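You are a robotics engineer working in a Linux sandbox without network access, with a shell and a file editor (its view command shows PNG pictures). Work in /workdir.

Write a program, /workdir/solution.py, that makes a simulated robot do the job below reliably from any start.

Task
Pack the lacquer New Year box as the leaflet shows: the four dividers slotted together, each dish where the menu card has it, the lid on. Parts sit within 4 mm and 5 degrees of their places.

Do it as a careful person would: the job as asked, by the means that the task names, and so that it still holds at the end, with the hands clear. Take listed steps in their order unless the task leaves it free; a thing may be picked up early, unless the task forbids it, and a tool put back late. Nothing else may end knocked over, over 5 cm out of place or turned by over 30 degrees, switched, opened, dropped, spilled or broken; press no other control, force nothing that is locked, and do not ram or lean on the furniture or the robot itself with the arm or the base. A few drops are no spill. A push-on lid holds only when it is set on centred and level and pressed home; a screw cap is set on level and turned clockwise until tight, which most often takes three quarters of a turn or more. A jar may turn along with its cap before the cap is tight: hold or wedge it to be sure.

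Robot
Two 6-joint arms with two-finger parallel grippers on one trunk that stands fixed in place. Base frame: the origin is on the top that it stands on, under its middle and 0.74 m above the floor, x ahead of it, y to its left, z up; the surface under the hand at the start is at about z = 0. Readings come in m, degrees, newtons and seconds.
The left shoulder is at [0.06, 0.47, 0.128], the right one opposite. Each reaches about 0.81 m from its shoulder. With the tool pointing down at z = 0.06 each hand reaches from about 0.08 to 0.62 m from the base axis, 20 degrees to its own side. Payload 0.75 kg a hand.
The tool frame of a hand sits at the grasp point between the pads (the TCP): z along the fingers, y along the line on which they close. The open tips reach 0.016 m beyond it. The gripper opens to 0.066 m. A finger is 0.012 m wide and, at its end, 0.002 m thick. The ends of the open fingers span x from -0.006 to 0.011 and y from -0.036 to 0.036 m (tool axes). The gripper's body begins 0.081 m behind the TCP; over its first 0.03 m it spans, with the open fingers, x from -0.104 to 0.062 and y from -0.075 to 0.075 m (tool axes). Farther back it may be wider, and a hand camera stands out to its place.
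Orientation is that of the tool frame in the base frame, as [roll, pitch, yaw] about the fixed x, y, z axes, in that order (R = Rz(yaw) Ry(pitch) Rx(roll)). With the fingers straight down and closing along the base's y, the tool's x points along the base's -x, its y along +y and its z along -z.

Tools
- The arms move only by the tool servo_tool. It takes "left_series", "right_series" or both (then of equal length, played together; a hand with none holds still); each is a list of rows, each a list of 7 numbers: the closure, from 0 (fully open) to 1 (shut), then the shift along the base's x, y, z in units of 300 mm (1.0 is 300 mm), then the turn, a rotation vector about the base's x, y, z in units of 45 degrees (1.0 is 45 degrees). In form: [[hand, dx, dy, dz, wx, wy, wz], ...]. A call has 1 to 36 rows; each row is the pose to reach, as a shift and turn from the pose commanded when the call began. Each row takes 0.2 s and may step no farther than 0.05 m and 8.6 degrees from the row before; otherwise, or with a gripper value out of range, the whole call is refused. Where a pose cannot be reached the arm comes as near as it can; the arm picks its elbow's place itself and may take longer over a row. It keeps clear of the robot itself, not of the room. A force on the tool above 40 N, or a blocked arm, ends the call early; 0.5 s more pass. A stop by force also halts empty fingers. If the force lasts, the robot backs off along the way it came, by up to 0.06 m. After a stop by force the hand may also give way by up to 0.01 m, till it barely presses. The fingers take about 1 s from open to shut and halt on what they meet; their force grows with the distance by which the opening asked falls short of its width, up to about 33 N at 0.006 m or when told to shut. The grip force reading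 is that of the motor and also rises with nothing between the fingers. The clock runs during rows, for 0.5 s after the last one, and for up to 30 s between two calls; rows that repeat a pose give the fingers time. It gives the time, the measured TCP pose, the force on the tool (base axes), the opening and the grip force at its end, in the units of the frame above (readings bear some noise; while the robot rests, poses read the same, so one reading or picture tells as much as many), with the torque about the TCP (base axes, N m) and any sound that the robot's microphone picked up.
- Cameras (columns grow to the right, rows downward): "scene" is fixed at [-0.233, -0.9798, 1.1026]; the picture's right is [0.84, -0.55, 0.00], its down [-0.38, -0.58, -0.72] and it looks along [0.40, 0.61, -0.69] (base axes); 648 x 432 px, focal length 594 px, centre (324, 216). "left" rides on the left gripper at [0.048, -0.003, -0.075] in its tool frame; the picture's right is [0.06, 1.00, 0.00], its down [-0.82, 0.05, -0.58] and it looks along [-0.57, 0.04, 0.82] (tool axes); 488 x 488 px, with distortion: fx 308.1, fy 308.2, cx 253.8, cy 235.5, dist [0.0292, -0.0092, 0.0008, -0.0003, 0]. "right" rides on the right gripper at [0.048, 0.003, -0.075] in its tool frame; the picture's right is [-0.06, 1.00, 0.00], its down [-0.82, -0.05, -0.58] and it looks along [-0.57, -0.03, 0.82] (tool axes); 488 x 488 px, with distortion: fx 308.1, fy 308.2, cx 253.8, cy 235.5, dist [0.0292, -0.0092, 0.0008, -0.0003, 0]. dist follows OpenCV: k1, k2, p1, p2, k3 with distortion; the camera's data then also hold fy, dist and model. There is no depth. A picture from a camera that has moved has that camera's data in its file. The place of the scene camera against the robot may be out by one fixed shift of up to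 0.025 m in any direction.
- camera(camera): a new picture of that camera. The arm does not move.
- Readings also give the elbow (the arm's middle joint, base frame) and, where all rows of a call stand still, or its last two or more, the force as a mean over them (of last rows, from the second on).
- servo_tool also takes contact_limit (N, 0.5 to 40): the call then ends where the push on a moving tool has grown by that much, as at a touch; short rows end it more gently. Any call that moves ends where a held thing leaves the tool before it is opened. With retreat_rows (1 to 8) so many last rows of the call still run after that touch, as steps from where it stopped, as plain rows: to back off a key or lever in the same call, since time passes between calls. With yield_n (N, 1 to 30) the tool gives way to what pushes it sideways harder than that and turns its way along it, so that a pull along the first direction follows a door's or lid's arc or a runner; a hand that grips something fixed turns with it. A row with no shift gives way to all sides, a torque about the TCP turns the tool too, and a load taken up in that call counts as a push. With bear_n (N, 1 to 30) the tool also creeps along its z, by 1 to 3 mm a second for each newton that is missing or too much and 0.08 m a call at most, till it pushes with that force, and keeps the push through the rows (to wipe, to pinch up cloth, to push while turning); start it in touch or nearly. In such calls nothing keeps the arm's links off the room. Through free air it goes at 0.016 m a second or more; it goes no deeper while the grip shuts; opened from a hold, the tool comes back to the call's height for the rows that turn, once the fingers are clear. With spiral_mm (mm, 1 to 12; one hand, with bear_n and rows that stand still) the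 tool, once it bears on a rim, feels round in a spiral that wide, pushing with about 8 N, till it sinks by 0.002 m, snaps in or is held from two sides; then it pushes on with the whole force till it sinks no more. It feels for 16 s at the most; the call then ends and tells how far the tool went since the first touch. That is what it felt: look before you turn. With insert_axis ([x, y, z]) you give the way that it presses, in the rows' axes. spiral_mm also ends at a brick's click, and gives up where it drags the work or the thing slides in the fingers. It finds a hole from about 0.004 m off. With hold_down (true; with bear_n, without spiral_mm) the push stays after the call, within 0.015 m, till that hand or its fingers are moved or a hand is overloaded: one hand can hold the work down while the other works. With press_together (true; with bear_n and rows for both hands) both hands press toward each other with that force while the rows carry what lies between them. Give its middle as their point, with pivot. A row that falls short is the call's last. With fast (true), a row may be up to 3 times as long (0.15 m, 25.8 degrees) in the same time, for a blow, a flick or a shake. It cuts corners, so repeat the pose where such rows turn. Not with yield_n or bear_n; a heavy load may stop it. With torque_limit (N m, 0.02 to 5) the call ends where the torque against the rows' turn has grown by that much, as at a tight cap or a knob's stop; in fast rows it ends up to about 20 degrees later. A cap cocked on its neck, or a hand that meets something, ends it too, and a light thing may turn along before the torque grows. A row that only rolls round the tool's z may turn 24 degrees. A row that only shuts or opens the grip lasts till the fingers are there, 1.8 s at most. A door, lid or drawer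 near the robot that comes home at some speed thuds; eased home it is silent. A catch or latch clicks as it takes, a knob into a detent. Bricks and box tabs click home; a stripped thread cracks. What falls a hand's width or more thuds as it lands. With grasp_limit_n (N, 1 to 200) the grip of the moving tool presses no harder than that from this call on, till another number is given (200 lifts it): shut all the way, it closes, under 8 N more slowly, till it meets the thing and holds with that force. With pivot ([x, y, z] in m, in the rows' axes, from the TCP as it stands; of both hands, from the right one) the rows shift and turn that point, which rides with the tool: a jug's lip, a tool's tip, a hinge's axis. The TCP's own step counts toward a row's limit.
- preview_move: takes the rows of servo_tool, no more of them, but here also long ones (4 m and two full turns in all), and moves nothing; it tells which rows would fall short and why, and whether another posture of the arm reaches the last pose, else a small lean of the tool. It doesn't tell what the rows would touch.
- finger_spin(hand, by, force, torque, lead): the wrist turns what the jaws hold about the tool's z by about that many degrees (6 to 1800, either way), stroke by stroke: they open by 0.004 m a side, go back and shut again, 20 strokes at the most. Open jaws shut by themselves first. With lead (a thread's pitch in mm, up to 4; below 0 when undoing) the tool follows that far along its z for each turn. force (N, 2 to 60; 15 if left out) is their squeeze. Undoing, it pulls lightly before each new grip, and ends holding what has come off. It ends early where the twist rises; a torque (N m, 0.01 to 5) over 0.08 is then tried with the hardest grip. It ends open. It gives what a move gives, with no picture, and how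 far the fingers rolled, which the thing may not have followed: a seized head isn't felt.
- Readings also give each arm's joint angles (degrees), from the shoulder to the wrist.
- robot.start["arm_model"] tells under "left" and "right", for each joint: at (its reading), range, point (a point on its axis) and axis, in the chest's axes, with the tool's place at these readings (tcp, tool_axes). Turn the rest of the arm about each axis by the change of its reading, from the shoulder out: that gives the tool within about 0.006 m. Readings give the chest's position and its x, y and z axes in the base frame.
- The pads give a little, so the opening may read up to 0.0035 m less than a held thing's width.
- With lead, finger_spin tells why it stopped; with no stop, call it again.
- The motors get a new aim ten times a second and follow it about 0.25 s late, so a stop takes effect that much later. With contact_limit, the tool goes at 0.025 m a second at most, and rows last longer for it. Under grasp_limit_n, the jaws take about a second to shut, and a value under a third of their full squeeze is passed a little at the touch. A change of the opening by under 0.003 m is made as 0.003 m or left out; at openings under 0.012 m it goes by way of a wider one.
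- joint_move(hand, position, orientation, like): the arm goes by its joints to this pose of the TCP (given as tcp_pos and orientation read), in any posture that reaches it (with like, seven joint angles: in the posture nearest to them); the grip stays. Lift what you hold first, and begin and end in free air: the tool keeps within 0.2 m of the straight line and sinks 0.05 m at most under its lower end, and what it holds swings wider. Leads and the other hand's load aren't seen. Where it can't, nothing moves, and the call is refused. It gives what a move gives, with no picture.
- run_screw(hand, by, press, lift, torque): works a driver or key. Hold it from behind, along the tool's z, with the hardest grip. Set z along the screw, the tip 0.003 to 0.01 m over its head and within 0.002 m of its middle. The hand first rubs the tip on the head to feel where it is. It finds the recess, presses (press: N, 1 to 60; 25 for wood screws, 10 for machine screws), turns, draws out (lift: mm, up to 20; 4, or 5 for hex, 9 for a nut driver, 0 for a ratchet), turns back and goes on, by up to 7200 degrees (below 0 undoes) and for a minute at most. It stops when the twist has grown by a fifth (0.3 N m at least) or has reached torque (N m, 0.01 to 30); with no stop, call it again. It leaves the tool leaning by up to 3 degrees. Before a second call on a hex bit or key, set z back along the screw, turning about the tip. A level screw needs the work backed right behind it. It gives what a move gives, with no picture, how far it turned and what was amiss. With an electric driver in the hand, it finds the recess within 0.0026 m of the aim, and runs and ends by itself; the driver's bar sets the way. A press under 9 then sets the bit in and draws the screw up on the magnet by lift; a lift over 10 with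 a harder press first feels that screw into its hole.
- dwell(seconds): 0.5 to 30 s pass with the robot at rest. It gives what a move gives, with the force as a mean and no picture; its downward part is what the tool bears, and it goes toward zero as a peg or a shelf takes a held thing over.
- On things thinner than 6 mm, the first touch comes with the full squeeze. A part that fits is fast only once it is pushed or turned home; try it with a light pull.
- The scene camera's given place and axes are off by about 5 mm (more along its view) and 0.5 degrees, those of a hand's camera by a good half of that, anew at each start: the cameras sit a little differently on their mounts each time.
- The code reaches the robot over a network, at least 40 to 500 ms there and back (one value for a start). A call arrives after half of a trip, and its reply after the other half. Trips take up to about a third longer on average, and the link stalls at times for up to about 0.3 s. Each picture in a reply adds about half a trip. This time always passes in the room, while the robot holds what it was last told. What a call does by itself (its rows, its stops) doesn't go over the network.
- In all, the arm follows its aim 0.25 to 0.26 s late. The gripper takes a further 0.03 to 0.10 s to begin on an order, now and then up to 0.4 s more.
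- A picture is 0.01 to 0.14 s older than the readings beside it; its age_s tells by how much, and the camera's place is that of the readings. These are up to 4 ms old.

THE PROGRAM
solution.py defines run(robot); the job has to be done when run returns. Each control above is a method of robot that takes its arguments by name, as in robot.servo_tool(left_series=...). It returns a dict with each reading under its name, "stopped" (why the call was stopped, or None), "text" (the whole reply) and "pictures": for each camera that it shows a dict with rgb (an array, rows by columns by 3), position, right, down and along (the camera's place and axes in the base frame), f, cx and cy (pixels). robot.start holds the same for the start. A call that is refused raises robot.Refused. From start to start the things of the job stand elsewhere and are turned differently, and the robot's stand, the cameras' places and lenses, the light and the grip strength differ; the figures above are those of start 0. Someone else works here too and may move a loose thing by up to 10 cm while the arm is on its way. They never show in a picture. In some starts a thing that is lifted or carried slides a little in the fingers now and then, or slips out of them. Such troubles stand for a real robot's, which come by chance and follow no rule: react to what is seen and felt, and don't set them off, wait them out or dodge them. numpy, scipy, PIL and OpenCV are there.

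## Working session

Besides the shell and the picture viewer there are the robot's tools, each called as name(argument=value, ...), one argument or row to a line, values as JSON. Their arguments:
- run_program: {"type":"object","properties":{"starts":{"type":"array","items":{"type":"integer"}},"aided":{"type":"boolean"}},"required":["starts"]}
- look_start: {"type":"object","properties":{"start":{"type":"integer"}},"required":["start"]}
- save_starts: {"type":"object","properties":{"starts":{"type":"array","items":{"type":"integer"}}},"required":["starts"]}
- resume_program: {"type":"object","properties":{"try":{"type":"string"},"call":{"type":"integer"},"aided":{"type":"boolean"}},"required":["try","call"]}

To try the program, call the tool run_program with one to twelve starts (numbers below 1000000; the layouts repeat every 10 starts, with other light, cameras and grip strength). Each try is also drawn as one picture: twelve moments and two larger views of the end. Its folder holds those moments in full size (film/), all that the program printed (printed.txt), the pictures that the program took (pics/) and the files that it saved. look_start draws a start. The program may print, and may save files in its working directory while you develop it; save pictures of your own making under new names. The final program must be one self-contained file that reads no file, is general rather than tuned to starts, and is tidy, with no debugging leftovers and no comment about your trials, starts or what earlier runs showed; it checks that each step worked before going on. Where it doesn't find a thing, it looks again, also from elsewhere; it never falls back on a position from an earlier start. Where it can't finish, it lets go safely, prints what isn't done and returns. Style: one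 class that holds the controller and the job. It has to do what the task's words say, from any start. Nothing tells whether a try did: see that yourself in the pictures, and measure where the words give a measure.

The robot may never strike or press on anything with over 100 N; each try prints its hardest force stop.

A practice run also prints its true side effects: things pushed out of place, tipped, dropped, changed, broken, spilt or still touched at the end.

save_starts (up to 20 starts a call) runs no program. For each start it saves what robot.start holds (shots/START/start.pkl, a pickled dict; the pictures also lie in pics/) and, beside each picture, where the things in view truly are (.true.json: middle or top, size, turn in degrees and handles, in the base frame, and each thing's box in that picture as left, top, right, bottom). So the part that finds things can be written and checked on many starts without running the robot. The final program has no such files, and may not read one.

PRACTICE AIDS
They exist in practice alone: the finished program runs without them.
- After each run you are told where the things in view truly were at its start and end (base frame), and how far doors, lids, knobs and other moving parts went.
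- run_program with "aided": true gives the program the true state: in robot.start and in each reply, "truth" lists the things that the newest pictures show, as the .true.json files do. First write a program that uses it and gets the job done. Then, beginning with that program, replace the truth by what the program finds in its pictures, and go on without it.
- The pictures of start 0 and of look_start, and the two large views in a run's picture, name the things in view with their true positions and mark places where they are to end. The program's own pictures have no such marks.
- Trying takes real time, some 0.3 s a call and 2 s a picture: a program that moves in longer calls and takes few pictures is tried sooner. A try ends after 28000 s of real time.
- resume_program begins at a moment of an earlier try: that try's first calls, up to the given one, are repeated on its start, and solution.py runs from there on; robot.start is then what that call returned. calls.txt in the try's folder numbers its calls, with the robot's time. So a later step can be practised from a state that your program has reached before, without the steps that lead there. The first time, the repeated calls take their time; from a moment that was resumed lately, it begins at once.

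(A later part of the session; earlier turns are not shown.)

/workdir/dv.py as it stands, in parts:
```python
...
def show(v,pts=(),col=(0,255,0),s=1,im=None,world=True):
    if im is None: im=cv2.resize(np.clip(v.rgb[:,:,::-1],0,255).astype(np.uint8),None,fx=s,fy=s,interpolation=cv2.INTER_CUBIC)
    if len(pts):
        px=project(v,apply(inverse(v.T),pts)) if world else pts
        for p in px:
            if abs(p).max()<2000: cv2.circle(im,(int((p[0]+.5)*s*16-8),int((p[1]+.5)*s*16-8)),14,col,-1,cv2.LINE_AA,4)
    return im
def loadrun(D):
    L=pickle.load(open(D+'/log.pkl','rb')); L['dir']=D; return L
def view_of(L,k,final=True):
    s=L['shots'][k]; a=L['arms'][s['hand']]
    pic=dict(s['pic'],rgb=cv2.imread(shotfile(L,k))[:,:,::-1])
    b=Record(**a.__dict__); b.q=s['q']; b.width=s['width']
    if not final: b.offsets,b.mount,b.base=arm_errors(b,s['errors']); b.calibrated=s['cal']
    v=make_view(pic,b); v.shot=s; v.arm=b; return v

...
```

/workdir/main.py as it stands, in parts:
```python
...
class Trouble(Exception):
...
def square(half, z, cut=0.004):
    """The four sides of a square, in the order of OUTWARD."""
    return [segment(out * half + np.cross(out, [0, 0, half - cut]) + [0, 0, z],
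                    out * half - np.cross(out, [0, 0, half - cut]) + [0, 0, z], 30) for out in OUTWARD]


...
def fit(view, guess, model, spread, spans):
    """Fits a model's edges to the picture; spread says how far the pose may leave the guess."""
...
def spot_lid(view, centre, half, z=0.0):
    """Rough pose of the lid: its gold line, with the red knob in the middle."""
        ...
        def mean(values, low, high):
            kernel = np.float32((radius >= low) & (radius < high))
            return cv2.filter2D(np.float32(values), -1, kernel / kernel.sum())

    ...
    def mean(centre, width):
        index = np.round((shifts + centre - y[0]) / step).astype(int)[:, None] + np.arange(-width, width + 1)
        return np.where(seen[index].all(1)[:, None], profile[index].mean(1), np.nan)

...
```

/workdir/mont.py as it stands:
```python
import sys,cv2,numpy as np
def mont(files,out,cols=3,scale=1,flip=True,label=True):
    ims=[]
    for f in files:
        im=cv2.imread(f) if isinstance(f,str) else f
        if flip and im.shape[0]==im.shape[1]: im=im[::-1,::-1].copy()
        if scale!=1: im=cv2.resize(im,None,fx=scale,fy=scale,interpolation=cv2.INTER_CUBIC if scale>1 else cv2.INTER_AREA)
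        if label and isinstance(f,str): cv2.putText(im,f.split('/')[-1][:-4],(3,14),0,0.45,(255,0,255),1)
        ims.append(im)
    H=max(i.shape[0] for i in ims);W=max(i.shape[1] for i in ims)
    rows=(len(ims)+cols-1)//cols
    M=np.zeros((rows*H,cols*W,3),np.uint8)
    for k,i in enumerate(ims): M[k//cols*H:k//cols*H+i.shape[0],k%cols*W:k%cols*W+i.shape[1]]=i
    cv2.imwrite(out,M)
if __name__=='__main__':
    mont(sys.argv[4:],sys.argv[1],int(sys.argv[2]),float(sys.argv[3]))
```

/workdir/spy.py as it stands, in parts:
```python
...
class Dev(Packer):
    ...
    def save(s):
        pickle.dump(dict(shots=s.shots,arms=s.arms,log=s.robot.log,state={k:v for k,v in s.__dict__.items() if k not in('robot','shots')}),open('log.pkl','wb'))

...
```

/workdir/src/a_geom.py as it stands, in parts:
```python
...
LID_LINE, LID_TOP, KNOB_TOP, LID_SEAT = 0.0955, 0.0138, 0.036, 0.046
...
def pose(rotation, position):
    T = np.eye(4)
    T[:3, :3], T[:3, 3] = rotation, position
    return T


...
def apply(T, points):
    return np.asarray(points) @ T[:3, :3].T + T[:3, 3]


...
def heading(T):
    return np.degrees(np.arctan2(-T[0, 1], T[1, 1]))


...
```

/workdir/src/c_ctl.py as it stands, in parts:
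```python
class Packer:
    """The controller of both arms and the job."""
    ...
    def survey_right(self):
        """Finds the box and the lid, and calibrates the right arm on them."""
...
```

View /tmp/m.png

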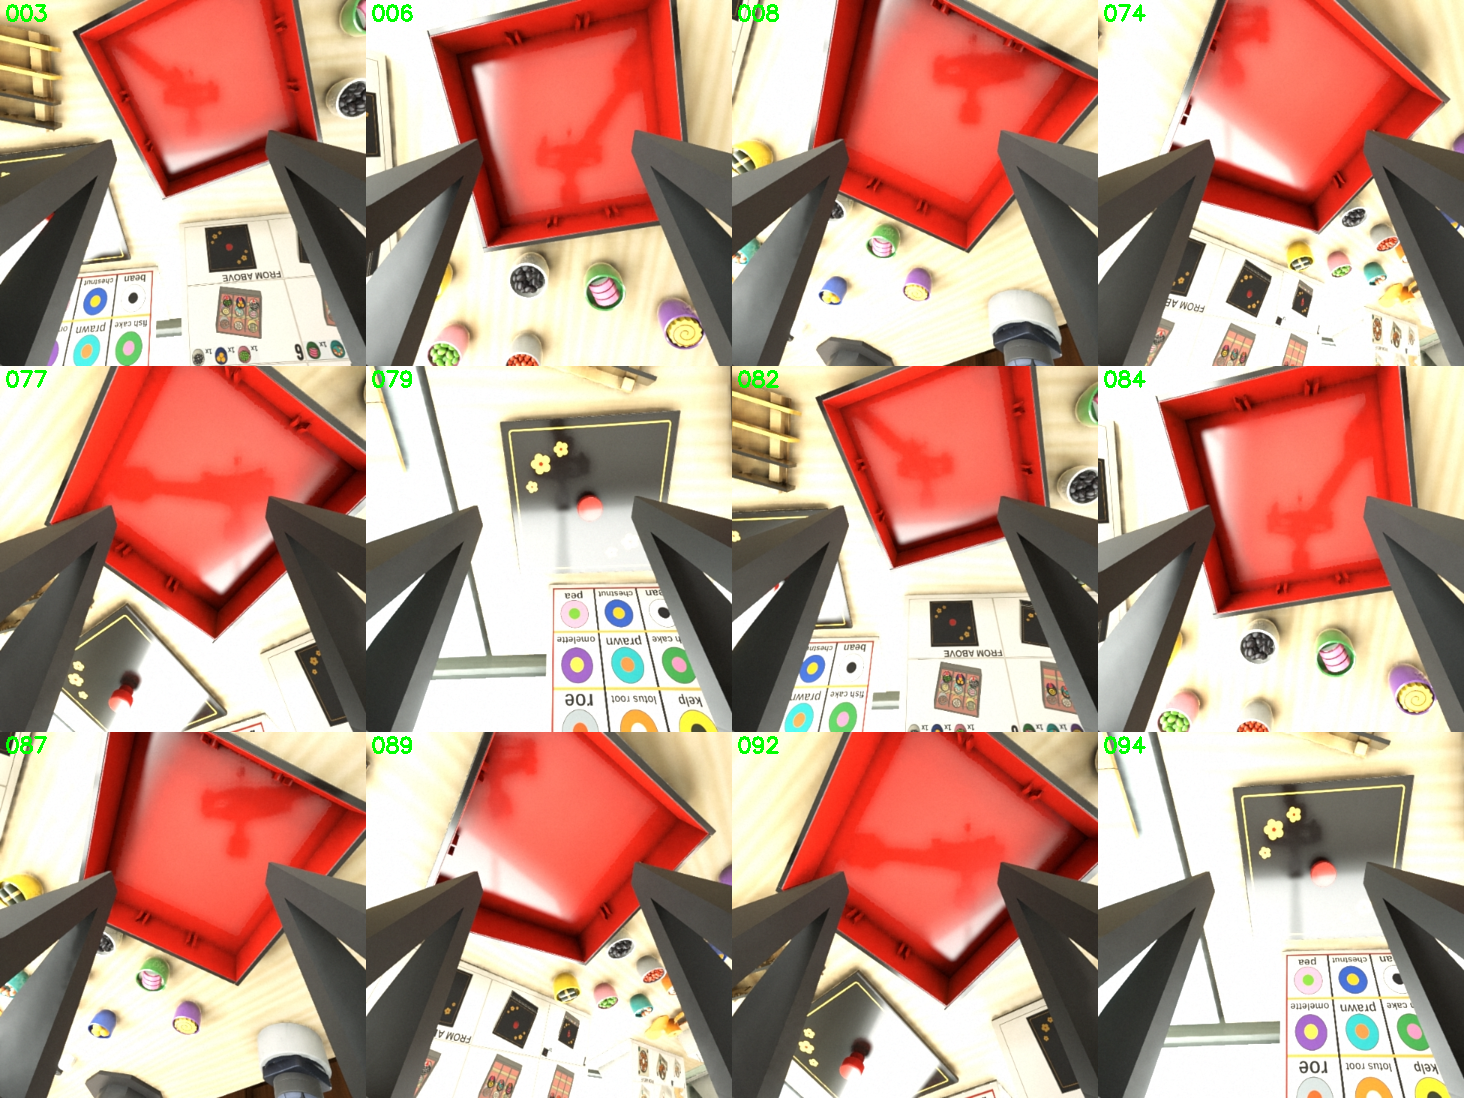

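```bash
cd /workdir; cat src/b_vision.py
```

```text
# ---------------------------------------------------------------- pictures

def make_view(picture, arm):
    """A hand camera's picture with its lens, its pose and the part that the fingers leave free."""
    rgb = cv2.GaussianBlur(np.asarray(picture["rgb"], np.float32), (0, 0), 0.6)
    red, green, blue = rgb.transpose(2, 0, 1)
    view = Record(
        rgb=rgb, red=red - (green + blue) / 2, redness=(red - np.maximum(green, blue)) / (red + 25),
        yellow=np.minimum(red, green) - blue,
        focal=np.array([picture["f"], picture.get("fy", picture["f"])]),
        centre=np.array([picture["cx"], picture["cy"]]), lens=picture.get("dist", np.zeros(5)),
        q=arm.q.copy(), tool=tool_pose(arm), T=tool_pose(arm) @ arm.mount, free=np.ones(red.shape, np.uint8))
    for side in (1, -1):
        outline = apply(inverse(arm.mount), (FINGER + [0, arm.width / 2, 0]) * [1, side, 1])
        cv2.fillPoly(view.free, [project(view, outline).round().astype(np.int32)], 0)
    view.free = cv2.erode(view.free, np.ones((9, 9) if arm.calibrated else (25, 25), np.uint8))
    return view


def project(view, points):
    depth = np.maximum(points[..., 2], 1e-3)
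    x, y = points[..., 0] / depth, points[..., 1] / depth
    r2 = np.minimum(x * x + y * y, 2.0)
    k1, k2, p1, p2, k3 = view.lens
    scale = 1 + r2 * (k1 + r2 * (k2 + r2 * k3))
    bent = [x * scale + 2 * p1 * x * y + p2 * (r2 + 2 * x * x), y * scale + p1 * (r2 + 2 * y * y) + 2 * p2 * x * y]
    return np.stack(bent, -1) * view.focal + view.centre


def sample(image, pixels):
    pixels = np.clip(pixels, -1e4, 1e4).astype(np.float32)
    return cv2.remap(image, pixels[..., 0], pixels[..., 1], cv2.INTER_CUBIC, borderMode=cv2.BORDER_REPLICATE)


def is_free(view, pixels):
    rows, columns = view.free.shape
    u, v = np.moveaxis(np.round(np.clip(pixels, -1e4, 1e4)).astype(int), -1, 0)
    inside = (u >= 2) & (u < columns - 2) & (v >= 2) & (v < rows - 2)
    return inside & (view.free[np.clip(v, 0, rows - 1), np.clip(u, 0, columns - 1)] > 0)


def lookup(view, image, points):
    """The image's values at a grid of base-frame points, and which of them are in sight."""
    local = apply(inverse(view.T), points)
    pixels = project(view, local)
    return sample(image, pixels), is_free(view, pixels) & (local[..., 2] > 0.02)


def grid(half, cell):
    axis = np.arange(-round(half / cell), round(half / cell) + 1) * cell
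    return np.stack([*np.meshgrid(axis, axis, indexing="ij"), np.zeros((len(axis),) * 2)], -1)


def block(centre, half, heights, cell):
    return np.concatenate([(grid(half, cell) + [centre[0], centre[1], z]).reshape(-1, 3) for z in heights])


def edge_field(image, least):
    """Per pixel, an edge's direction as a vector of the doubled angle; it is nearly 1 long for a clear edge."""
    dx, dy = (np.atleast_3d(cv2.Scharr(image, -1, *order)) / 32 for order in ((0, 1), (1, 0)))
    field = np.dstack([(dx * dx - dy * dy).sum(2), 2 * (dx * dy).sum(2)])
    return np.float32(field / ((dx * dx + dy * dy).sum(2, keepdims=True) + least ** 2))


def best_match(score, places, cell, half, template, yaws, border):
    """The level pose at which template(x, y) fits the overhead map best, and how well."""
    best, inner = (-np.inf, None), (slice(round(border / cell), -round(border / cell)),) * 2
    for yaw in yaws:
        x, y, _ = np.moveaxis(apply(flat(yaw=-yaw), grid(half, cell)), -1, 0)
        weights = template(x, y).astype(np.float32)
        match = cv2.filter2D(score.astype(np.float32), -1, weights, borderType=cv2.BORDER_CONSTANT)[inner]
        index = np.unravel_index(match.argmax(), match.shape)
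        if match[index] / abs(weights).sum() > best[0]:
            best = (match[index] / abs(weights).sum(), flat(*places[inner][index][:2], 0, yaw))
    return best


def edge(points, tangents, image, kind, least, sigma):
    """Model points on an edge: kind is +1 or -1 for a step, 0 for any colour step, 2 for a thin line."""
    return Record(points=points, tangents=tangents, image=image, kind=kind, least=least, sigma=sigma)


def segment(a, b, count):
    a, b = np.array(a, float), np.array(b, float)
    along = (np.arange(count) + 0.5)[:, None] / count
    return a + along * (b - a), np.tile((b - a) / np.linalg.norm(b - a), (count, 1))


def square(half, z, cut=0.004):
    """The four sides of a square, in the order of OUTWARD."""
    return [segment(out * half + np.cross(out, [0, 0, half - cut]) + [0, 0, z],
                    out * half - np.cross(out, [0, 0, half - cut]) + [0, 0, z], 30) for out in OUTWARD]


def trace(view, line, T, span):
    """Searches across a model edge, span pixels either way, for its place in the picture."""
    local = apply(T, line.points)
    pixels = project(view, local)
    along = project(view, local + 1e-3 * line.tangents @ T[:3, :3].T) - pixels
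    normals = along[:, ::-1] * [1, -1] / (np.linalg.norm(along, axis=1)[:, None] + 1e-12)
    steps = np.arange(-span - 3, span + 3.1, 0.5)
    probes = pixels[:, None] + normals[:, None] * steps[:, None]
    profile, free = sample(line.image, probes), is_free(view, probes)
    free, steps = free[:, 10:] & free[:, :-10], steps[5:-5]
    if line.kind == 2:
        strength = (profile[:, 5:-5] + (profile[:, 4:-6] + profile[:, 6:-4]) / 2
                    - profile[:, 10:] - profile[:, :-10]) / 2
    else:
        strength = profile[:, 7:-3] - profile[:, 3:-7]
        strength = strength * line.kind if line.kind else np.linalg.norm(strength, axis=2)
    strength = strength * free
    peak = np.clip((strength * (1 - 0.3 * (steps / span) ** 2)).argmax(1), 1, len(steps) - 2)
    index = np.arange(len(peak))
    before, top, after = (strength[index, peak + k] for k in (-1, 0, 1))
    offset = steps[peak] + 0.25 * np.clip((before - after) / np.minimum(before - 2 * top + after, -1e-6), -2, 2)
    visible = (local[:, 2] > 0.02) & free[:, len(steps) // 2]
    found = visible & (top > line.least) & (top >= np.maximum(before, after))
    return pixels + normals * offset[:, None], normals, found & free[index, peak - 1] & free[index, peak + 1], visible


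def fit(view, guess, model, spread, spans):
    """Fits a model's edges to the picture; spread says how far the pose may leave the guess."""
    start, x, spread = inverse(view.T) @ guess, np.zeros(6), np.array(spread, float)
    for span in spans:
        T, parts, visible = start @ twist(x), [], 0
        for line in model(view, inverse(T)[:3, 3], span):
            pixels, normals, found, shown = trace(view, line, T, span)
            count, visible = found.sum(), visible + shown.sum()
            parts.append((line.points[found], normals[found], pixels[found],
                          np.full(count, 1 / (line.sigma * np.sqrt(1 + count / 2.5))),
                          np.full(count, max(1.5 * line.sigma, 0.4, span / 4))))
        if sum(len(part[0]) for part in parts) < 6:
            return Record(pose=guess, count=0, share=0.0)
        points, normals, pixels, weights, slack = (np.concatenate(column) for column in zip(*parts))
        for _ in range(4):
            T = start @ twist(x)
            misses = [((project(view, apply(T @ twist(d), points)) - pixels) * normals).sum(1)
                      for d in np.eye(7, 6, -1) * 1e-6]
            miss = misses[0]
            weight = weights / np.sqrt(1 + (miss / slack) ** 2) ** (1.5 if span < 4 else 1)
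            A = (np.array(misses[1:]) - miss).T / 1e-6 * weight[:, None]
            x = x - np.linalg.solve(A.T @ A + np.diag(spread ** -2.0), A.T @ (miss * weight) + x / spread ** 2)
    good = abs(miss) < 2 * slack
    basis, root = np.linalg.qr(A)
    return Record(pose=view.T @ start @ twist(x), count=int(good.sum()), share=good.sum() / max(visible, 1),
                  q=view.q, local=T, root=root, rest=basis.T @ (miss * weight), pixels=pixels[good])


# ---------------------------------------------------------------- the things

def box_edges(view, eye, span):
    if span > 3:
        return [edge(*side, view.redness, 1, 0.2, 0.8) for side in square(BOX_INNER, BOX_TOP)]
    lines = [edge(*side, view.red, 1, 15, 0.4) for side in square(BOX_INNER, BOX_TOP)]
    for out, rim, stripe in zip(OUTWARD, square(BOX_HALF, BOX_TOP), square(BOX_HALF, BOX_STRIPE)):
        if eye @ out < BOX_HALF - 0.002:
            lines.append(edge(*rim, view.rgb, 0, 25, 0.35))
        elif eye @ out - BOX_HALF > 0.35 * (eye[2] - BOX_TOP):
            lines.append(edge(*stripe, view.yellow, 2, 8, 0.4))
    return lines


def lid_edges(view, eye, span):
    return [edge(*side, view.yellow, 2, 4, 0.2) for side in square(LID_LINE, LID_TOP, 0.008)]


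def spot_box(view, centre, half):
    """Rough pose of the box: a red square at the height of its rim."""
    places = grid(half, 0.005) + [centre[0], centre[1], BOX_TOP]
    redness, seen = lookup(view, view.redness, places)

    def template(x, y):
        size = np.maximum(abs(x), abs(y))
        return (size < 0.098) * np.where(size > 0.07, 1.0, 0.3) - 0.7 * ((size > 0.106) & (size < 0.13))

    return best_match(np.clip((redness - 0.2) / 0.1, -1, 1) * seen, places, 0.005, 0.18, template,
                      range(-45, 45, 5), 0.05)


def spot_lid(view, centre, half, z=0.0):
    """Rough pose of the lid: its gold line, with the red knob in the middle."""
    places = grid(half, 0.003) + [centre[0], centre[1], z + LID_TOP]
    ridge = view.yellow - cv2.medianBlur(np.clip(view.yellow + 64, 0, 255).astype(np.uint8), 9) + 64.0
    thin, seen = lookup(view, cv2.dilate(np.clip(ridge / 15 - 0.3, 0, 1), np.ones((5, 5))), places)
    dark = np.clip(1.5 - lookup(view, view.yellow, places)[0] / 15, -1, 1)
    knob = cv2.dilate(cv2.blur(np.float32(lookup(view, view.redness, places + [0, 0, 0.022])[0] > 0.25), (5, 5)),
                      np.ones((7, 7)))
    thin = cv2.GaussianBlur(thin * seen * (cv2.blur(dark, (9, 9)) > -0.3), (0, 0), 1.0)
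    best = (0.0, None)
    for yaw in np.arange(-45, 45, 3.0):
        x, y, _ = np.moveaxis(apply(flat(yaw=-yaw), grid(0.145, 0.003)), -1, 0)
        weights = np.float32(abs(np.maximum(abs(x), abs(y)) - LID_LINE) < 0.003)
        match = cv2.filter2D(thin, -1, weights / weights.sum(), borderType=cv2.BORDER_CONSTANT) * knob
        index = np.unravel_index(match.argmax(), match.shape)
        if match[index] > best[0]:
            best = (match[index], flat(*places[index][:2], z, yaw))
    return best


def spot_dishes(view, frame, half, least):
    """The dishes that stand on the frame's plane, around its origin: circles of the right size and colours."""
    cell = 0.001
    places = apply(frame, grid(half + 0.026, cell) + [0, 0, DISH_RIM])
    image, seen = lookup(view, np.log(view.rgb + 30), places)
    field = edge_field(image, 0.04) * cv2.erode(np.uint8(seen), np.ones((3, 3)))[..., None]
    x, y, _ = np.moveaxis(grid(0.026, cell), -1, 0)
    radius = np.hypot(x, y) + 1e-9
    ring = sum(np.exp(-((radius - r) / 0.001) ** 2) for r in (DISH_INNER, DISH_RADIUS))
    shapes = (x * x - y * y) / radius ** 2, 2 * x * y / radius ** 2
    score = cv2.matchTemplate(field, np.float32(np.dstack(shapes * ring / ring.sum())), cv2.TM_CCORR)
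    dishes = []
    for i, j in np.argwhere(((score == cv2.dilate(score, np.ones((41, 41)))) & (score > least))[1:-1, 1:-1]) + 1:
        a, b, c = np.array([score[i - 1:i + 2, j], score[i, j - 1:j + 2]]).T
        T = frame @ flat(*(np.array([i, j]) - len(score) // 2 + (a - c) / (2 * (a - 2 * b + c) - 1e-9)) * cell)
        kinds = dish_kinds(view, T)
        if kinds is not None and kinds.min() < 7:
            dishes.append(Record(pose=T, score=score[i, j], kinds=kinds))
    return dishes


def bearing(view, T):
    """A dish seen at T, as a sighting that tells only the direction to the middle of its rim."""
    local, rim = inverse(view.T) @ T, np.array([0, 0, DISH_RIM])
    ray = rim - inverse(local)[:3, 3]
    across = np.cross(np.eye(3), ray / np.linalg.norm(ray)) / 0.0007
    root = np.vstack([across @ np.hstack([np.eye(3), -np.cross(np.eye(3), rim)]), np.zeros((3, 6))])
    return Record(q=view.q, local=local, root=root, rest=np.zeros(6))


def dish_kinds(view, T):
    """How unlike each kind of dish the thing at T looks, or None if too little of it is in sight."""
    angle = np.linspace(0, 2 * np.pi, 48, endpoint=False)
    zones = ([0.021, 0.022], [0.017, 0.0183, 0.0195], np.sqrt(np.linspace(0.06, 0.94, 8)) * 0.015)
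    colours = []
    for radii in zones:
        x, y = np.outer(radii, np.cos(angle)), np.outer(radii, np.sin(angle))
        values, seen = lookup(view, view.rgb, apply(T, np.stack([x, y, 0 * x + DISH_RIM], -1)))
        if seen.mean() < 0.7:
            return None
        colours.append(np.log(np.maximum(values[seen], 0) + 20).mean(0))
    difference = np.array(colours) - np.log(np.reshape(list(DISHES.values()), (-1, 3, 3)) + 20)
    lightness = difference.mean(2, keepdims=True)
    exposure = lightness.mean(1, keepdims=True)
    parts = (difference - lightness) / 0.1, (lightness - exposure) / 0.25, exposure / 0.35
    return np.sqrt(sum((part ** 2).sum((1, 2)) for part in parts))


def dish_sketch(axis, distance):
    """The edges that a dish shows from that distance along z, one millimetre to the pixel."""
    rings = apply(facing(axis), DISH_RINGS)
    rings = np.int32((rings[..., 1::-1] * distance / (distance + rings[..., 2:]) / 0.001 + 33) * 16)
    sketch = cv2.fillConvexPoly(np.zeros((67, 67), np.uint8), cv2.convexHull(np.vstack(rings)), 120, cv2.LINE_AA, 4)
    if abs(axis[2]) > 0.2:
        cv2.fillConvexPoly(sketch, rings[0 if axis[2] > 0 else 3], 240, cv2.LINE_AA, 4)
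    field = edge_field(cv2.GaussianBlur(np.float32(sketch), (0, 0), 0.7), 30)
    return field / np.linalg.norm(field, axis=2).sum()


def glaze(image, name):
    """How like this dish's outside each pixel of a logarithmic image is, from 0 to 1, in any light."""
    colour = np.log(2.1 * np.array(DISCS[name][:3]) + 30)
    hue, hues = colour - colour.mean(), image - image.mean(2, keepdims=True)
    nearest = np.clip(hues @ hue / (hue @ hue), 0.2, 1.6)[..., None] * hue
    unlike = np.linalg.norm(hues - nearest, axis=2) / (0.09 + 0.1 * np.linalg.norm(nearest, axis=2))
    shade = np.maximum(colour.mean() - image.mean(2) - 0.5, 0) / 0.3
    return np.float32(np.exp(-unlike ** 2 - shade ** 2))


def match_dish(views, name, box, places, axes):
    """Among these middles and axes, the resting pose in which a dish fits the views best, and how well it fits."""
    centre = places.mean(0)
    half = round(np.linalg.norm(places - centre, axis=1).max(), 3) + 0.035
    outlines, glazed, cover = np.zeros((len(axes), len(places))), np.zeros(len(places)), np.full(len(places), 0.5)
    for view in views:
        eye = view.T[:3, 3]
        frame, distance = facing(centre - eye, centre), np.linalg.norm(centre - eye)
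        points = apply(frame, grid(half, 0.001))
        image, seen = lookup(view, np.log(view.rgb + 30), points)
        at_rim = points + (eye - points) * np.maximum((BOX_TOP - points[..., 2:]) / (eye[2] - points[..., 2:]), 0)
        inside = extent(box, centre) < BOX_HALF
        seen &= (points[..., 2] > BOX_TOP) | ((extent(box, at_rim) < (BOX_INNER if inside else BOX_HALF)) == inside)
        if seen.mean() > 0.2:
            field = edge_field(image, 0.04) * cv2.erode(np.uint8(seen), np.ones((3, 3)))[..., None]
            local = apply(inverse(frame), places)
            pixels = (local[:, 1::-1] * distance / (distance + local[:, 2:]) / 0.001 + len(field) // 2)[None]
            cover += sample(cv2.blur(np.float32(seen), (51, 51)), pixels)[0]
            glazed += sample(cv2.blur(glaze(image, name) * seen, (27, 27)), pixels)[0]
            for scores, axis in zip(outlines, axes @ frame[:3, :3]):
                scores += sample(cv2.matchTemplate(field, dish_sketch(axis, distance), cv2.TM_CCORR), pixels - 33)[0]
    feet = places[:, 2] + np.array([[apply(facing(axis), DISH_RINGS)[..., 2].min()] for axis in axes])
    unsupported = np.where(extent(box, places) < BOX_HALF + 0.025, np.maximum(-feet, 0), abs(feet))
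    scores = (outlines + 0.3 * glazed) / cover - 30 * np.maximum(unsupported - 0.002, 0)
    axis, place = np.unravel_index(scores.argmax(), scores.shape)
    return Record(pose=facing(axes[axis], places[place]), score=scores[axis, place],
                  outline=outlines[axis, place] / cover[place])


def read_menu(view, y):
    """The dishes' names, row by row from the card's top left, or None; the card stands about at y."""
    for depth in (0.6, 0.64, 0.56, 0.69):
        down, right, _ = np.moveaxis(grid(0.24, 0.002), -1, 0)
        image, seen = lookup(view, view.rgb, np.stack([depth - 0.45 * down, y - right, 0.1 - 0.89 * down], -1))
        image, radius = np.log(np.maximum(image, 0) + 20), np.linalg.norm(grid(0.024, 0.002), axis=2)

        def mean(values, low, high):
            kernel = np.float32((radius >= low) & (radius < high))
            return cv2.filter2D(np.float32(values), -1, kernel / kernel.sum())

        ring, card = mean(image, 0.01, 0.0155), mean(image, 0.0205, 0.0245)
        uneven = (mean(image ** 2, 0.01, 0.0155) - ring ** 2).sum(2) + 5 * (1 - mean(seen, 0, 0.0245))
        colours = np.dstack([ring - card, mean(image, 0, 0.005) - card])
        spots = []
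        for disc in DISCS.values():
            unlike = ((colours - np.log(np.array(disc) / 100)) ** 2).sum(2) + 3 * uneven
            spots.append([*np.unravel_index(unlike.argmin(), unlike.shape), unlike.min()])
        spots = np.array(spots)
        rows = np.argsort(spots[:, 0]).reshape(3, 3)
        order = np.concatenate([row[np.argsort(spots[row, 1])] for row in rows])
        lattice = np.array([[1, row, column, row * column] for row in range(3) for column in range(3)])
        steps = np.linalg.lstsq(lattice, spots[order, :2], rcond=None)[0]
        if spots[:, 2].max() < 0.5 and abs(lattice @ steps - spots[order, :2]).max() < 3 and steps[1, 0] > 20:
            return [list(DISCS)[k] for k in order]
    return None


def divider_edges(colour):
    """The model of a divider's top face; the divider stands along y with its foot at the origin."""
    x, y, z = DIVIDER * [0.5, 0.5, 1]

    def model(view, eye, span):
        image = view.rgb[..., 1] if colour == "gold" else -view.rgb[..., 0]
        return [edge(*segment([side * x, side * (end - 1) * y / 2, z], [side * x, side * (end + 1) * y / 2, z], 20),
                     image, 1, 8, 0.4) for side in (1, -1) for end in (1, -1)]

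    return model


def divider_outline(view, eye, span):
    """The model of a black divider in the box: the far edge of its top, against the red."""
    side = -np.sign(eye[0])
    x, y, z = DIVIDER * [0.5 * side, 0.5 * side, 1]
    return [edge(*segment([x, (end - 1) * y / 2, z], [x, (end + 1) * y / 2, z], 20), -view.redness, 1, 0.08, 0.4)
            for end in (1, -1)]


def lengthwise(view, T, colour, span):
    """How far a divider lies along its length from T, by its ends and a gold one's slots; and how clearly."""
    step = 0.00025
    y = np.arange(-0.11 - span, 0.11 + span, step)
    points = np.stack(np.broadcast_arrays(np.array([-0.001, 0, 0.001])[:, None], y, DIVIDER[2]), -1)
    profile, seen = lookup(view, np.log(view.rgb + 30), apply(T, points))
    profile, seen = profile.mean(0), seen.all(0)
    shifts = np.arange(-span, span, step)

    def mean(centre, width):
        index = np.round((shifts + centre - y[0]) / step).astype(int)[:, None] + np.arange(-width, width + 1)
        return np.where(seen[index].all(1)[:, None], profile[index].mean(1), np.nan)

    score = np.zeros(len(shifts))
    for end in (DIVIDER[1] / 2, -DIVIDER[1] / 2):
        jump = mean(end + 0.001 * np.sign(end), 4) - mean(end - 0.001 * np.sign(end), 4)
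        score += np.nan_to_num(np.sqrt(np.maximum(jump[:, 2] if colour == "gold" else jump.mean(1), 0)))
    for slot in (SLOT, -SLOT) if colour == "gold" else ():
        dip = np.minimum(mean(slot - 0.0065, 6), mean(slot + 0.0065, 6)) - mean(slot, 14)
        score += np.nan_to_num(np.sqrt(np.maximum(dip[:, 1], 0)))
    return shifts[score.argmax()], score.max()


def spot_dividers(view, near, half, yaws, slots, squares):
    """Rough pose of a row of dividers, light or dark against the rack; slots maps their places to their colours."""
    places = grid(half + 0.13, 0.002) + [near[0], near[1], RACK_FLOOR + DIVIDER[2]]
    green, seen = lookup(view, np.log(view.rgb[..., 1] + 20) * 44, places)
    ridge = np.clip((green - cv2.medianBlur(np.uint8(np.clip(green, 0, 255)), 15)) / 10, -1, 1)
    for T in squares:
        seen &= extent(T, places) > BOX_HALF + 0.012

    def template(x, y):
        gold = abs(y) < 0.065
        black = -1.0 * (abs(y) < 0.1) - 1.0 * (abs(abs(y) - 0.09) < 0.01) + 2.0 * (abs(abs(y) - 0.109) < 0.007)
        return sum((abs(x - at) < 0.0025) * (gold if colour == "gold" else black) for at, colour in slots.items())

    return best_match(ridge * seen, places, 0.002, 0.13, template, yaws, 0.13)
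```

```bash
cd /workdir; cat dev_solution.py; cat dv.py; cat > solution.py <<'P'
import sys; sys.path.insert(0,'/workdir')
from spy import *
import traceback
def run(robot):
    sys.stdout=open('out.txt','w',buffering=1); s=Dev(robot); t=time.time()
    try:
        f=s.find_square
        def g(view,thing,near=None):
            r=f(view,thing,near); print(s.robot.n,thing,r and (r.count,r.share,r.pose[:3,3],heading(r.pose),r.pose[2,2])); return r
        s.find_square=g
        try: s.survey_right()
        finally: del s.find_square
    except Exception: traceback.print_exc(file=sys.stdout)
    finally: s.save(); print('WALL',time.time()-t)
P
```

```text
import sys; sys.path.insert(0,'/workdir')
from spy import *
import traceback
def run(robot):
    sys.stdout=open('out.txt','w',buffering=1); s=Dev(robot); t=time.time()
    try: s.work()
    except Exception: traceback.print_exc(file=sys.stdout)
    finally: s.save(); print('WALL',time.time()-t)
import pickle,sys,time,glob,json
from main import *
from mont import mont
np.set_printoptions(precision=2,suppress=True,linewidth=220)
def load006():
    L=pickle.load(open('runs/006_start2/log.pkl','rb'))
    class R: start=L[0][1]
    P=Packer(R); V={}; TH={}
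    for h in ('right','left'):
        a=P.arms[h]; S=[]; near={}; E=[e for e in L if e[0]=='pic' and e[1]==h]
        for i,e in enumerate(E[:22]):
            P.read(e[3]); v=make_view(e[2]['pictures'][h],a); k='box' if i<12 else 'lid'
            f=P.find_square(v,k,near.get(k))
            if f is None: continue
            S.append((k,f)); near,m=P.calibrate(a,S); a.calibrated=len(S)>=4
        V[h]=[]; TH[h]=near
        for e in E:
            P.read(e[3]); V[h].append(make_view(e[2]['pictures'][h],a))
    return P,V,TH,L[0][1]['truth']
def top(v,T,half,cell):
    im,ok=lookup(v,v.rgb,apply(T,grid(half,cell)))
    im=np.clip(im*(0.5+0.5*ok[...,None]),0,255).astype(np.uint8)[::-1,::-1,::-1]
    return np.ascontiguousarray(im)
def show(v,pts=(),col=(0,255,0),s=1,im=None,world=True):
    if im is None: im=cv2.resize(np.clip(v.rgb[:,:,::-1],0,255).astype(np.uint8),None,fx=s,fy=s,interpolation=cv2.INTER_CUBIC)
    if len(pts):
        px=project(v,apply(inverse(v.T),pts)) if world else pts
        for p in px:
            if abs(p).max()<2000: cv2.circle(im,(int((p[0]+.5)*s*16-8),int((p[1]+.5)*s*16-8)),14,col,-1,cv2.LINE_AA,4)
    return im
def loadrun(D):
    L=pickle.load(open(D+'/log.pkl','rb')); L['dir']=D; return L
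def view_of(L,k,final=True):
    s=L['shots'][k]; a=L['arms'][s['hand']]
    pic=dict(s['pic'],rgb=cv2.imread(shotfile(L,k))[:,:,::-1])
    b=Record(**a.__dict__); b.q=s['q']; b.width=s['width']
    if not final: b.offsets,b.mount,b.base=arm_errors(b,s['errors']); b.calibrated=s['cal']
    v=make_view(pic,b); v.shot=s; v.arm=b; return v

U=np.r_[[1e3]*3,[57.3]*3]
def recal(L):
    P=Packer.__new__(Packer); P.arms=L['arms']; P.left,P.right=P.arms['left'],P.arms['right']
    for a in P.arms.values(): a.errors=np.zeros(18); a.offsets,a.mount,a.base=arm_errors(a,a.errors)
    th,m=P.calibrate(P.right,L['state']['S']); P.box,P.lid=th['box'],th['lid']
    t2,m2=P.calibrate(P.left,L['state']['SL']); return P,m,m2

def shotfile(L,k):
    s=L['shots'][k]
    if 'file' in s: return s['file']
    return sorted(f for f in glob.glob(L['dir']+'/pics/*.png') if '/000_' not in f)[k]

def alltruth(L):
    T={}
    for e in L['log']:
        for t in e[3].get('truth') or []: T.setdefault(t['name'],t)
    return T
def gauge(P,T):
    A=np.array([T[k]['centre'][:2] for k in ('lacquer box','lacquer lid')]); B=np.array([P.box[:2,3],P.lid[:2,3]])
    ang=lambda d:np.degrees(np.arctan2(d[1],d[0])); G=flat(yaw=ang(B[1]-B[0])-ang(A[1]-A[0]))
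    G[:2,3]=B.mean(0)-G[:2,:2]@A.mean(0); return G
```

run_program(
  starts=[97],
  aided=true,
)

```text
start 97: the program ran to its end; ended at 60 s after 31 calls; force stops 0; side effects: none; picture: runs/034_start97/film.png
truly, at the start (base frame, m): lacquer box middle [0.31, -0.148, 0.026], turned -76.0 degrees; gold divider middle [0.209, -0.41, 0.017], turned -109.0 degrees; black divider middle [0.266, -0.43, 0.017], turned -109.0 degrees; gold divider middle [0.238, -0.42, 0.017], turned -109.0 degrees; black divider middle [0.294, -0.439, 0.017], turned -109.0 degrees; bean dish middle [0.342, 0.023, 0.019], turned -79.0 degrees; chestnut dish middle [0.249, 0.213, 0.019], turned -73.0 degrees; pea dish middle [0.442, 0.136, 0.019], turned -21.0 degrees; fish cake dish middle [0.253, 0.029, 0.019], turned 29.0 degrees; prawn dish middle [0.421, 0.249, 0.019], turned 58.0 degrees; omelette dish middle [0.16, 0.068, 0.019], turned 88.0 degrees; kelp dish middle [0.463, 0.041, 0.019], turned 157.0 degrees; lotus root dish middle [0.333, 0.234, 0.019], turned -148.0 degrees; roe dish middle [0.343, 0.141, 0.019], turned -152.0 degrees; lacquer lid middle [0.46, -0.415, 0.018], turned -90.0 degrees; leaflet middle [0.609, -0.008, 0.133], turned -91.0 degrees
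truly, at the end (base frame, m): lacquer box middle [0.31, -0.148, 0.026], turned -76.0 degrees; gold divider middle [0.209, -0.41, 0.017], turned -109.0 degrees; black divider middle [0.266, -0.43, 0.017], turned -109.0 degrees; gold divider middle [0.238, -0.42, 0.017], turned -109.0 degrees; black divider middle [0.294, -0.439, 0.017], turned -109.0 degrees; bean dish middle [0.342, 0.023, 0.019], turned -79.0 degrees; chestnut dish middle [0.249, 0.213, 0.019], turned -73.0 degrees; pea dish middle [0.442, 0.136, 0.019], turned -21.0 degrees; fish cake dish middle [0.253, 0.029, 0.019], turned 29.0 degrees; prawn dish middle [0.421, 0.249, 0.019], turned 58.0 degrees; omelette dish middle [0.16, 0.068, 0.019], turned 88.0 degrees; kelp dish middle [0.463, 0.041, 0.019], turned 157.0 degrees; lotus root dish middle [0.333, 0.234, 0.019], turned -148.0 degrees; roe dish middle [0.343, 0.141, 0.019], turned -152.0 degrees; lacquer lid middle [0.46, -0.415, 0.018], turned -90.0 degrees; spinner nut middle [0.237, 0.45, 0.013], turned -90.0 degrees
```

```bash
cd /workdir; cp final_v1.py solution.py; cat runs/034_start97/out.txt
```

```text
3 box (116, np.float64(0.7532467532467533), array([ 0.31, -0.15,  0.  ]), np.float64(18.593338615009326), np.float64(0.9998800074409855))
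5 box (116, np.float64(0.7891156462585034), array([ 0.31, -0.15,  0.  ]), np.float64(17.854646835003013), np.float64(0.9993693659816253))
7 box (115, np.float64(0.7986111111111112), array([ 0.31, -0.15, -0.  ]), np.float64(14.136091953677749), np.float64(0.9999959004605784))
9 box (102, np.float64(0.6754966887417219), array([ 0.31, -0.15,  0.  ]), np.float64(14.618979479907807), np.float64(0.9999991537805965))
11 box (102, np.float64(0.7285714285714285), array([ 0.31, -0.15, -0.  ]), np.float64(14.642796674399216), np.float64(0.9999910956007515))
13 lid None
15 lid None
17 lid None
19 lid None
21 lid (79, np.float64(0.6583333333333333), array([ 0.46, -0.43,  0.01]), np.float64(0.2422705171320689), np.float64(0.997745528204259))
23 lid (90, np.float64(0.7627118644067796), array([ 0.47, -0.43,  0.01]), np.float64(-0.2902950480990116), np.float64(0.9983574258447414))
25 lid None
27 lid (63, np.float64(0.5887850467289719), array([ 0.47, -0.42,  0.01]), np.float64(-0.21077569445406263), np.float64(0.9934052424677184))
29 lid None
31 lid (87, np.float64(0.7767857142857143), array([ 0.47, -0.4 ,  0.02]), np.float64(-0.8764467060570427), np.float64(0.9970929062886646))
31 right [ 2.5  1.3  1.8  2.7  2.5 76.5 30.5 42.3 31.7]
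Traceback (most recent call last):
  File "solution.py", line 11, in run
    try: s.survey_right()
         ~~~~~~~~~~~~~~^^
  File "/workdir/main.py", line 1009, in survey_right
    raise Trouble("the right arm could not be calibrated")
main.Trouble: the right arm could not be calibrated
WALL 44.008848428726196
```

save_starts(
  starts=[200,201,202,203,204,205,206,207,208,209,210,211,212,213,214,215,216,217,218,219],
)

```text
shots/200: start.pkl, pics/000_scene.true.json, pics/000_right.true.json, pics/000_left.true.json
shots/201: start.pkl, pics/000_scene.true.json, pics/000_right.true.json, pics/000_left.true.json
shots/202: start.pkl, pics/000_scene.true.json, pics/000_right.true.json, pics/000_left.true.json
shots/203: start.pkl, pics/000_scene.true.json, pics/000_right.true.json, pics/000_left.true.json
shots/204: start.pkl, pics/000_scene.true.json, pics/000_right.true.json, pics/000_left.true.json
shots/205: start.pkl, pics/000_scene.true.json, pics/000_right.true.json, pics/000_left.true.json
shots/206: start.pkl, pics/000_scene.true.json, pics/000_right.true.json, pics/000_left.true.json
shots/207: start.pkl, pics/000_scene.true.json, pics/000_right.true.json, pics/000_left.true.json
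shots/208: start.pkl, pics/000_scene.true.json, pics/000_right.true.json, pics/000_left.true.json
shots/209: start.pkl, pics/000_scene.true.json, pics/000_right.true.json, pics/000_left.true.json
shots/210: start.pkl, pics/000_scene.true.json, pics/000_right.true.json, pics/000_left.true.json
shots/211: start.pkl, pics/000_scene.true.json, pics/000_right.true.json, pics/000_left.true.json
shots/212: start.pkl, pics/000_scene.true.json, pics/000_right.true.json, pics/000_left.true.json
shots/213: start.pkl, pics/000_scene.true.json, pics/000_right.true.json, pics/000_left.true.json
shots/214: start.pkl, pics/000_scene.true.json, pics/000_right.true.json, pics/000_left.true.json
shots/215: start.pkl, pics/000_scene.true.json, pics/000_right.true.json, pics/000_left.true.json
shots/216: start.pkl, pics/000_scene.true.json, pics/000_right.true.json, pics/000_left.true.json
shots/217: start.pkl, pics/000_scene.true.json, pics/000_right.true.json, pics/000_left.true.json
shots/218: start.pkl, pics/000_scene.true.json, pics/000_right.true.json, pics/000_left.true.json
shots/219: start.pkl, pics/000_scene.true.json, pics/000_right.true.json, pics/000_left.true.json
```

save_starts(
  starts=[220,221,222,223,224,225,226,227,228,229,230,231,232,233,234,235,236,237,238,239],
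)

```text
shots/220: start.pkl, pics/000_scene.true.json, pics/000_right.true.json, pics/000_left.true.json
shots/221: start.pkl, pics/000_scene.true.json, pics/000_right.true.json, pics/000_left.true.json
shots/222: start.pkl, pics/000_scene.true.json, pics/000_right.true.json, pics/000_left.true.json
shots/223: start.pkl, pics/000_scene.true.json, pics/000_right.true.json, pics/000_left.true.json
shots/224: start.pkl, pics/000_scene.true.json, pics/000_right.true.json, pics/000_left.true.json
shots/225: start.pkl, pics/000_scene.true.json, pics/000_right.true.json, pics/000_left.true.json
shots/226: start.pkl, pics/000_scene.true.json, pics/000_right.true.json, pics/000_left.true.json
shots/227: start.pkl, pics/000_scene.true.json, pics/000_right.true.json, pics/000_left.true.json
shots/228: start.pkl, pics/000_scene.true.json, pics/000_right.true.json, pics/000_left.true.json
shots/229: start.pkl, pics/000_scene.true.json, pics/000_right.true.json, pics/000_left.true.json
shots/230: start.pkl, pics/000_scene.true.json, pics/000_right.true.json, pics/000_left.true.json
shots/231: start.pkl, pics/000_scene.true.json, pics/000_right.true.json, pics/000_left.true.json
shots/232: start.pkl, pics/000_scene.true.json, pics/000_right.true.json, pics/000_left.true.json
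shots/233: start.pkl, pics/000_scene.true.json, pics/000_right.true.json, pics/000_left.true.json
shots/234: start.pkl, pics/000_scene.true.json, pics/000_right.true.json, pics/000_left.true.json
shots/235: start.pkl, pics/000_scene.true.json, pics/000_right.true.json, pics/000_left.true.json
shots/236: start.pkl, pics/000_scene.true.json, pics/000_right.true.json, pics/000_left.true.json
shots/237: start.pkl, pics/000_scene.true.json, pics/000_right.true.json, pics/000_left.true.json
shots/238: start.pkl, pics/000_scene.true.json, pics/000_right.true.json, pics/000_left.true.json
shots/239: start.pkl, pics/000_scene.true.json, pics/000_right.true.json, pics/000_left.true.json
```

```bash
cd /workdir; cat > bright.py <<'P'
import cv2,glob,numpy as np,re
rows=[]
for d in glob.glob('shots/*')+glob.glob('runs/02[3-9]_*')+glob.glob('runs/033_*'):
    r=[]
    for h in('right','left'):
        im=cv2.imread(d+'/pics/000_%s.png'%h)
        if im is None: break
        g=im[:200].astype(np.float32); lap=cv2.Laplacian(g[...,1],-1)
        m=np.percentile(g.reshape(-1,3),75,axis=0)
        r+=[(g.min(2)>248).mean(),*m[::-1],np.median(abs(lap)),np.percentile(abs(lap),99)]
    else: rows.append((d,np.array(r)))
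np.set_printoptions(precision=2,suppress=True,linewidth=200)
for k,name in((2,'right green'),(8,'left green')):
    rows.sort(key=lambda r:r[1][k]+100*r[1][k-2]); print(name)
    for d,r in rows[:5]+rows[-8:]: print(' ',d,r)
for k,name in((4,'noise R'),(10,'noise L'),(5,'sharp R'),(11,'sharp L')):
    rows.sort(key=lambda r:r[1][k]); print(name,[(d[-6:],round(float(r[k]))) for d,r in rows[:4]+rows[-4:]])
for k,name in((1,'cast R'),(7,'cast L')):
    rows.sort(key=lambda r:r[1][k]/r[1][k+2]); print(name,[(d[-6:],round(float(r[k]/r[k+2]),2)) for d,r in rows[:4]+rows[-4:]])
P
python3 bright.py
cat > an40.py <<'P'
from dv import *
L=loadrun('runs/034_start97'); P=Packer.__new__(Packer); ims=[]
for k in range(5,15):
    v=view_of(L,k,False); sc,g=spot_lid(v,(0.35,-0.2),0.5); print(k,sc,g is not None and (g[:3,3],heading(g)))
    im=show(v)
    if g is not None:
        f=fit(v,g,lid_edges,[0.02]*3+[0.08]*3,(30,18,10,6,3,2,2)); print('   ',f.count,f.share,f.pose[:3,3]*1e3)
        for T,c in((g,(255,0,0)),(f.pose,(0,160,0))): im=show(v,apply(T,np.vstack([s[0] for s in square(LID_LINE,LID_TOP)])),c,im=im)
        if f.count: im=show(v,f.pixels,(255,0,255),im=im,world=False)
    ims.append(im)
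mont(ims[:2]+ims[4:],'/tmp/m.png',4,0.85)
P
python3 an40.py
```

```text
right green
  shots/7 [  0. 192. 120.  96.   2.  80.   0. 181. 173. 137.   6. 135.]
  shots/229 [  0. 180. 123. 118.   2.  47.   0. 210. 193. 148.   4.  75.]
  shots/18 [  0. 188. 123. 110.   5.  73.   0. 198. 179. 143.   2.  50.]
  runs/033_start93 [  0. 158. 128. 109.   4.  37.   0. 196. 193. 169.   4.  81.]
  shots/3 [  0. 177. 133. 107.   2.  39.   0. 190. 177. 146.   6.  92.]
  runs/023_start60 [  0. 233. 218. 181.   5.  62.   0. 199. 186. 150.   3. 111.]
  runs/033_start90 [  0. 241. 220. 197.   4.  73.   0. 204. 188. 154.   2.  75.]
  shots/217 [  0. 232. 221. 193.   4.  41.   0. 217. 205. 175.   2.  77.]
  runs/028_start70 [  0. 253. 222. 168.   3.  41.   0. 187. 173. 132.   5.  31.]
  shots/230 [  0. 233. 222. 190.   4.  46.   0. 193. 177. 142.   4.  30.]
  shots/19 [  0.01 249.   227.   217.     3.   122.     0.   246.   219.   178.     6.    61.  ]
  shots/212 [  0.06 246.   232.   219.     2.    70.01   0.   217.   201.   169.     3.    56.  ]
  shots/226 [  0.17 255.   254.   222.     2.    55.     0.   208.   194.   160.     4.    42.  ]
left green
  runs/029_start80 [  0. 201. 175. 140.   2.  40.   0. 160. 141. 107.   5.  47.]
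  shots/202 [  0. 199. 173. 140.   2.  90.   0. 164. 147. 113.   6.  51.]
  runs/033_start92 [  0. 213. 196. 163.   2.  34.   0. 168. 154. 120.   3.  58.]
  shots/238 [  0. 190. 157. 128.   2.  44.   0. 176. 155. 120.   5.  89.]
  shots/2 [  0. 195. 180. 146.   4.  46.   0. 165. 158. 128.   3.  58.]
  shots/225 [  0. 224. 197. 157.   3.  34.   0. 239. 229. 183.   5. 133.]
  runs/023_start65 [  0.   194.   146.   116.     3.    34.     0.01 248.   232.   184.     3.    44.  ]
  shots/1 [  0.   212.   189.   164.     3.    82.     0.01 242.   232.   194.     3.   112.  ]
  runs/033_start95 [  0.   202.   160.   133.     3.    68.     0.01 244.   239.   213.     4.   134.  ]
  runs/028_start71 [  0.   210.   197.   161.     4.    58.     0.01 250.   243.   210.     4.    60.  ]
  runs/028_start73 [  0.   176.   143.   121.     2.    40.     0.02 254.   248.   214.     3.    88.  ]
  runs/028_start75 [  0.   223.   188.   159.     3.    45.     0.01 252.   249.   210.     2.    95.  ]
  runs/028_start74 [  0.   210.   200.   169.     2.    35.     0.01 255.   254.   224.     2.    98.  ]
noise R [('tart80', 2), ('ts/202', 2), ('tart92', 2), ('ts/238', 2), ('ts/221', 5), ('tart63', 6), ('ts/216', 6), ('tart88', 6)]
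noise L [('hots/4', 2), ('ts/203', 2), ('tart99', 2), ('ts/218', 2), ('ts/202', 6), ('hots/7', 6), ('hots/3', 6), ('ots/19', 6)]
sharp R [('tart76', 29), ('hots/6', 29), ('tart92', 34), ('tart65', 34), ('tart66', 105), ('tart78', 111), ('ts/236', 116), ('ots/19', 122)]
sharp L [('ts/230', 30), ('tart70', 31), ('ots/15', 33), ('ts/231', 33), ('ts/225', 133), ('tart95', 134), ('hots/7', 135), ('ts/228', 136)]
cast R [('ts/219', 1.02), ('ts/212', 1.12), ('ots/19', 1.15), ('ts/226', 1.15), ('ots/18', 1.71), ('tart98', 1.83), ('hots/7', 2.0), ('ts/237', 2.06)]
cast L [('tart74', 1.14), ('tart95', 1.15), ('tart93', 1.16), ('ts/221', 1.17), ('tart80', 1.5), ('tart61', 1.56), ('ts/224', 1.58), ('tart79', 1.62)]
5 0.42503026 (array([ 0.73, -0.36,  0.  ]), np.float64(-0.0))
    41 0.36936936936936937 [ 757.67 -358.73  -12.76]
6 0.17378001 (array([ 0.46, -0.43,  0.  ]), np.float64(-0.0))
    61 0.8840579710144928 [ 462.44 -429.22    5.39]
7 0.28637773 (array([ 0.46, -0.42,  0.  ]), np.float64(-0.0))
    29 0.3972602739726027 [ 465.35 -386.65   57.52]
8 0.35534027 (array([ 0.46, -0.42,  0.  ]), np.float64(-0.0))
    38 0.38 [ 471.37 -424.6    31.65]
9 0.3757986 (array([ 0.46, -0.43,  0.  ]), np.float64(-0.0))
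    79 0.6583333333333333 [ 460.96 -430.37    9.83]
10 0.47171572 (array([ 0.46, -0.42,  0.  ]), np.float64(-0.0))
    91 0.7711864406779662 [ 467.63 -431.2    13.45]
11 0.25089696 (array([ 0.83, -0.32,  0.  ]), np.float64(-6.000000000000001))
    23 0.19658119658119658 [ 825.38 -258.47    8.72]
12 0.33588234 (array([ 0.46, -0.42,  0.  ]), np.float64(-0.0))
    66 0.616822429906542 [ 466.51 -417.81    5.63]
13 0.18757182 (array([ 0.46, -0.42,  0.  ]), np.float64(-0.0))
    60 0.7142857142857143 [ 464.79 -413.08   -1.37]
14 0.5848003 (array([ 0.46, -0.42,  0.  ]), np.float64(-0.0))
    102 0.864406779661017 [ 465.52 -417.22   -0.91][ WARN:0@2.494] global loadsave.cpp:275 findDecoder imread_('runs/024_start54/pics/000_right.png'): can't open/read file: check file path/integrity
[ WARN:0@2.690] global loadsave.cpp:275 findDecoder imread_('runs/026_start66/pics/000_right.png'): can't open/read file: check file path/integrity
[ WARN:0@2.690] global loadsave.cpp:275 findDecoder imread_('runs/025_start66/pics/000_right.png'): can't open/read file: check file path/integrity
[ WARN:0@2.800] global loadsave.cpp:275 findDecoder imread_('runs/027_start66/pics/000_right.png'): can't open/read file: check file path/integrity
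```

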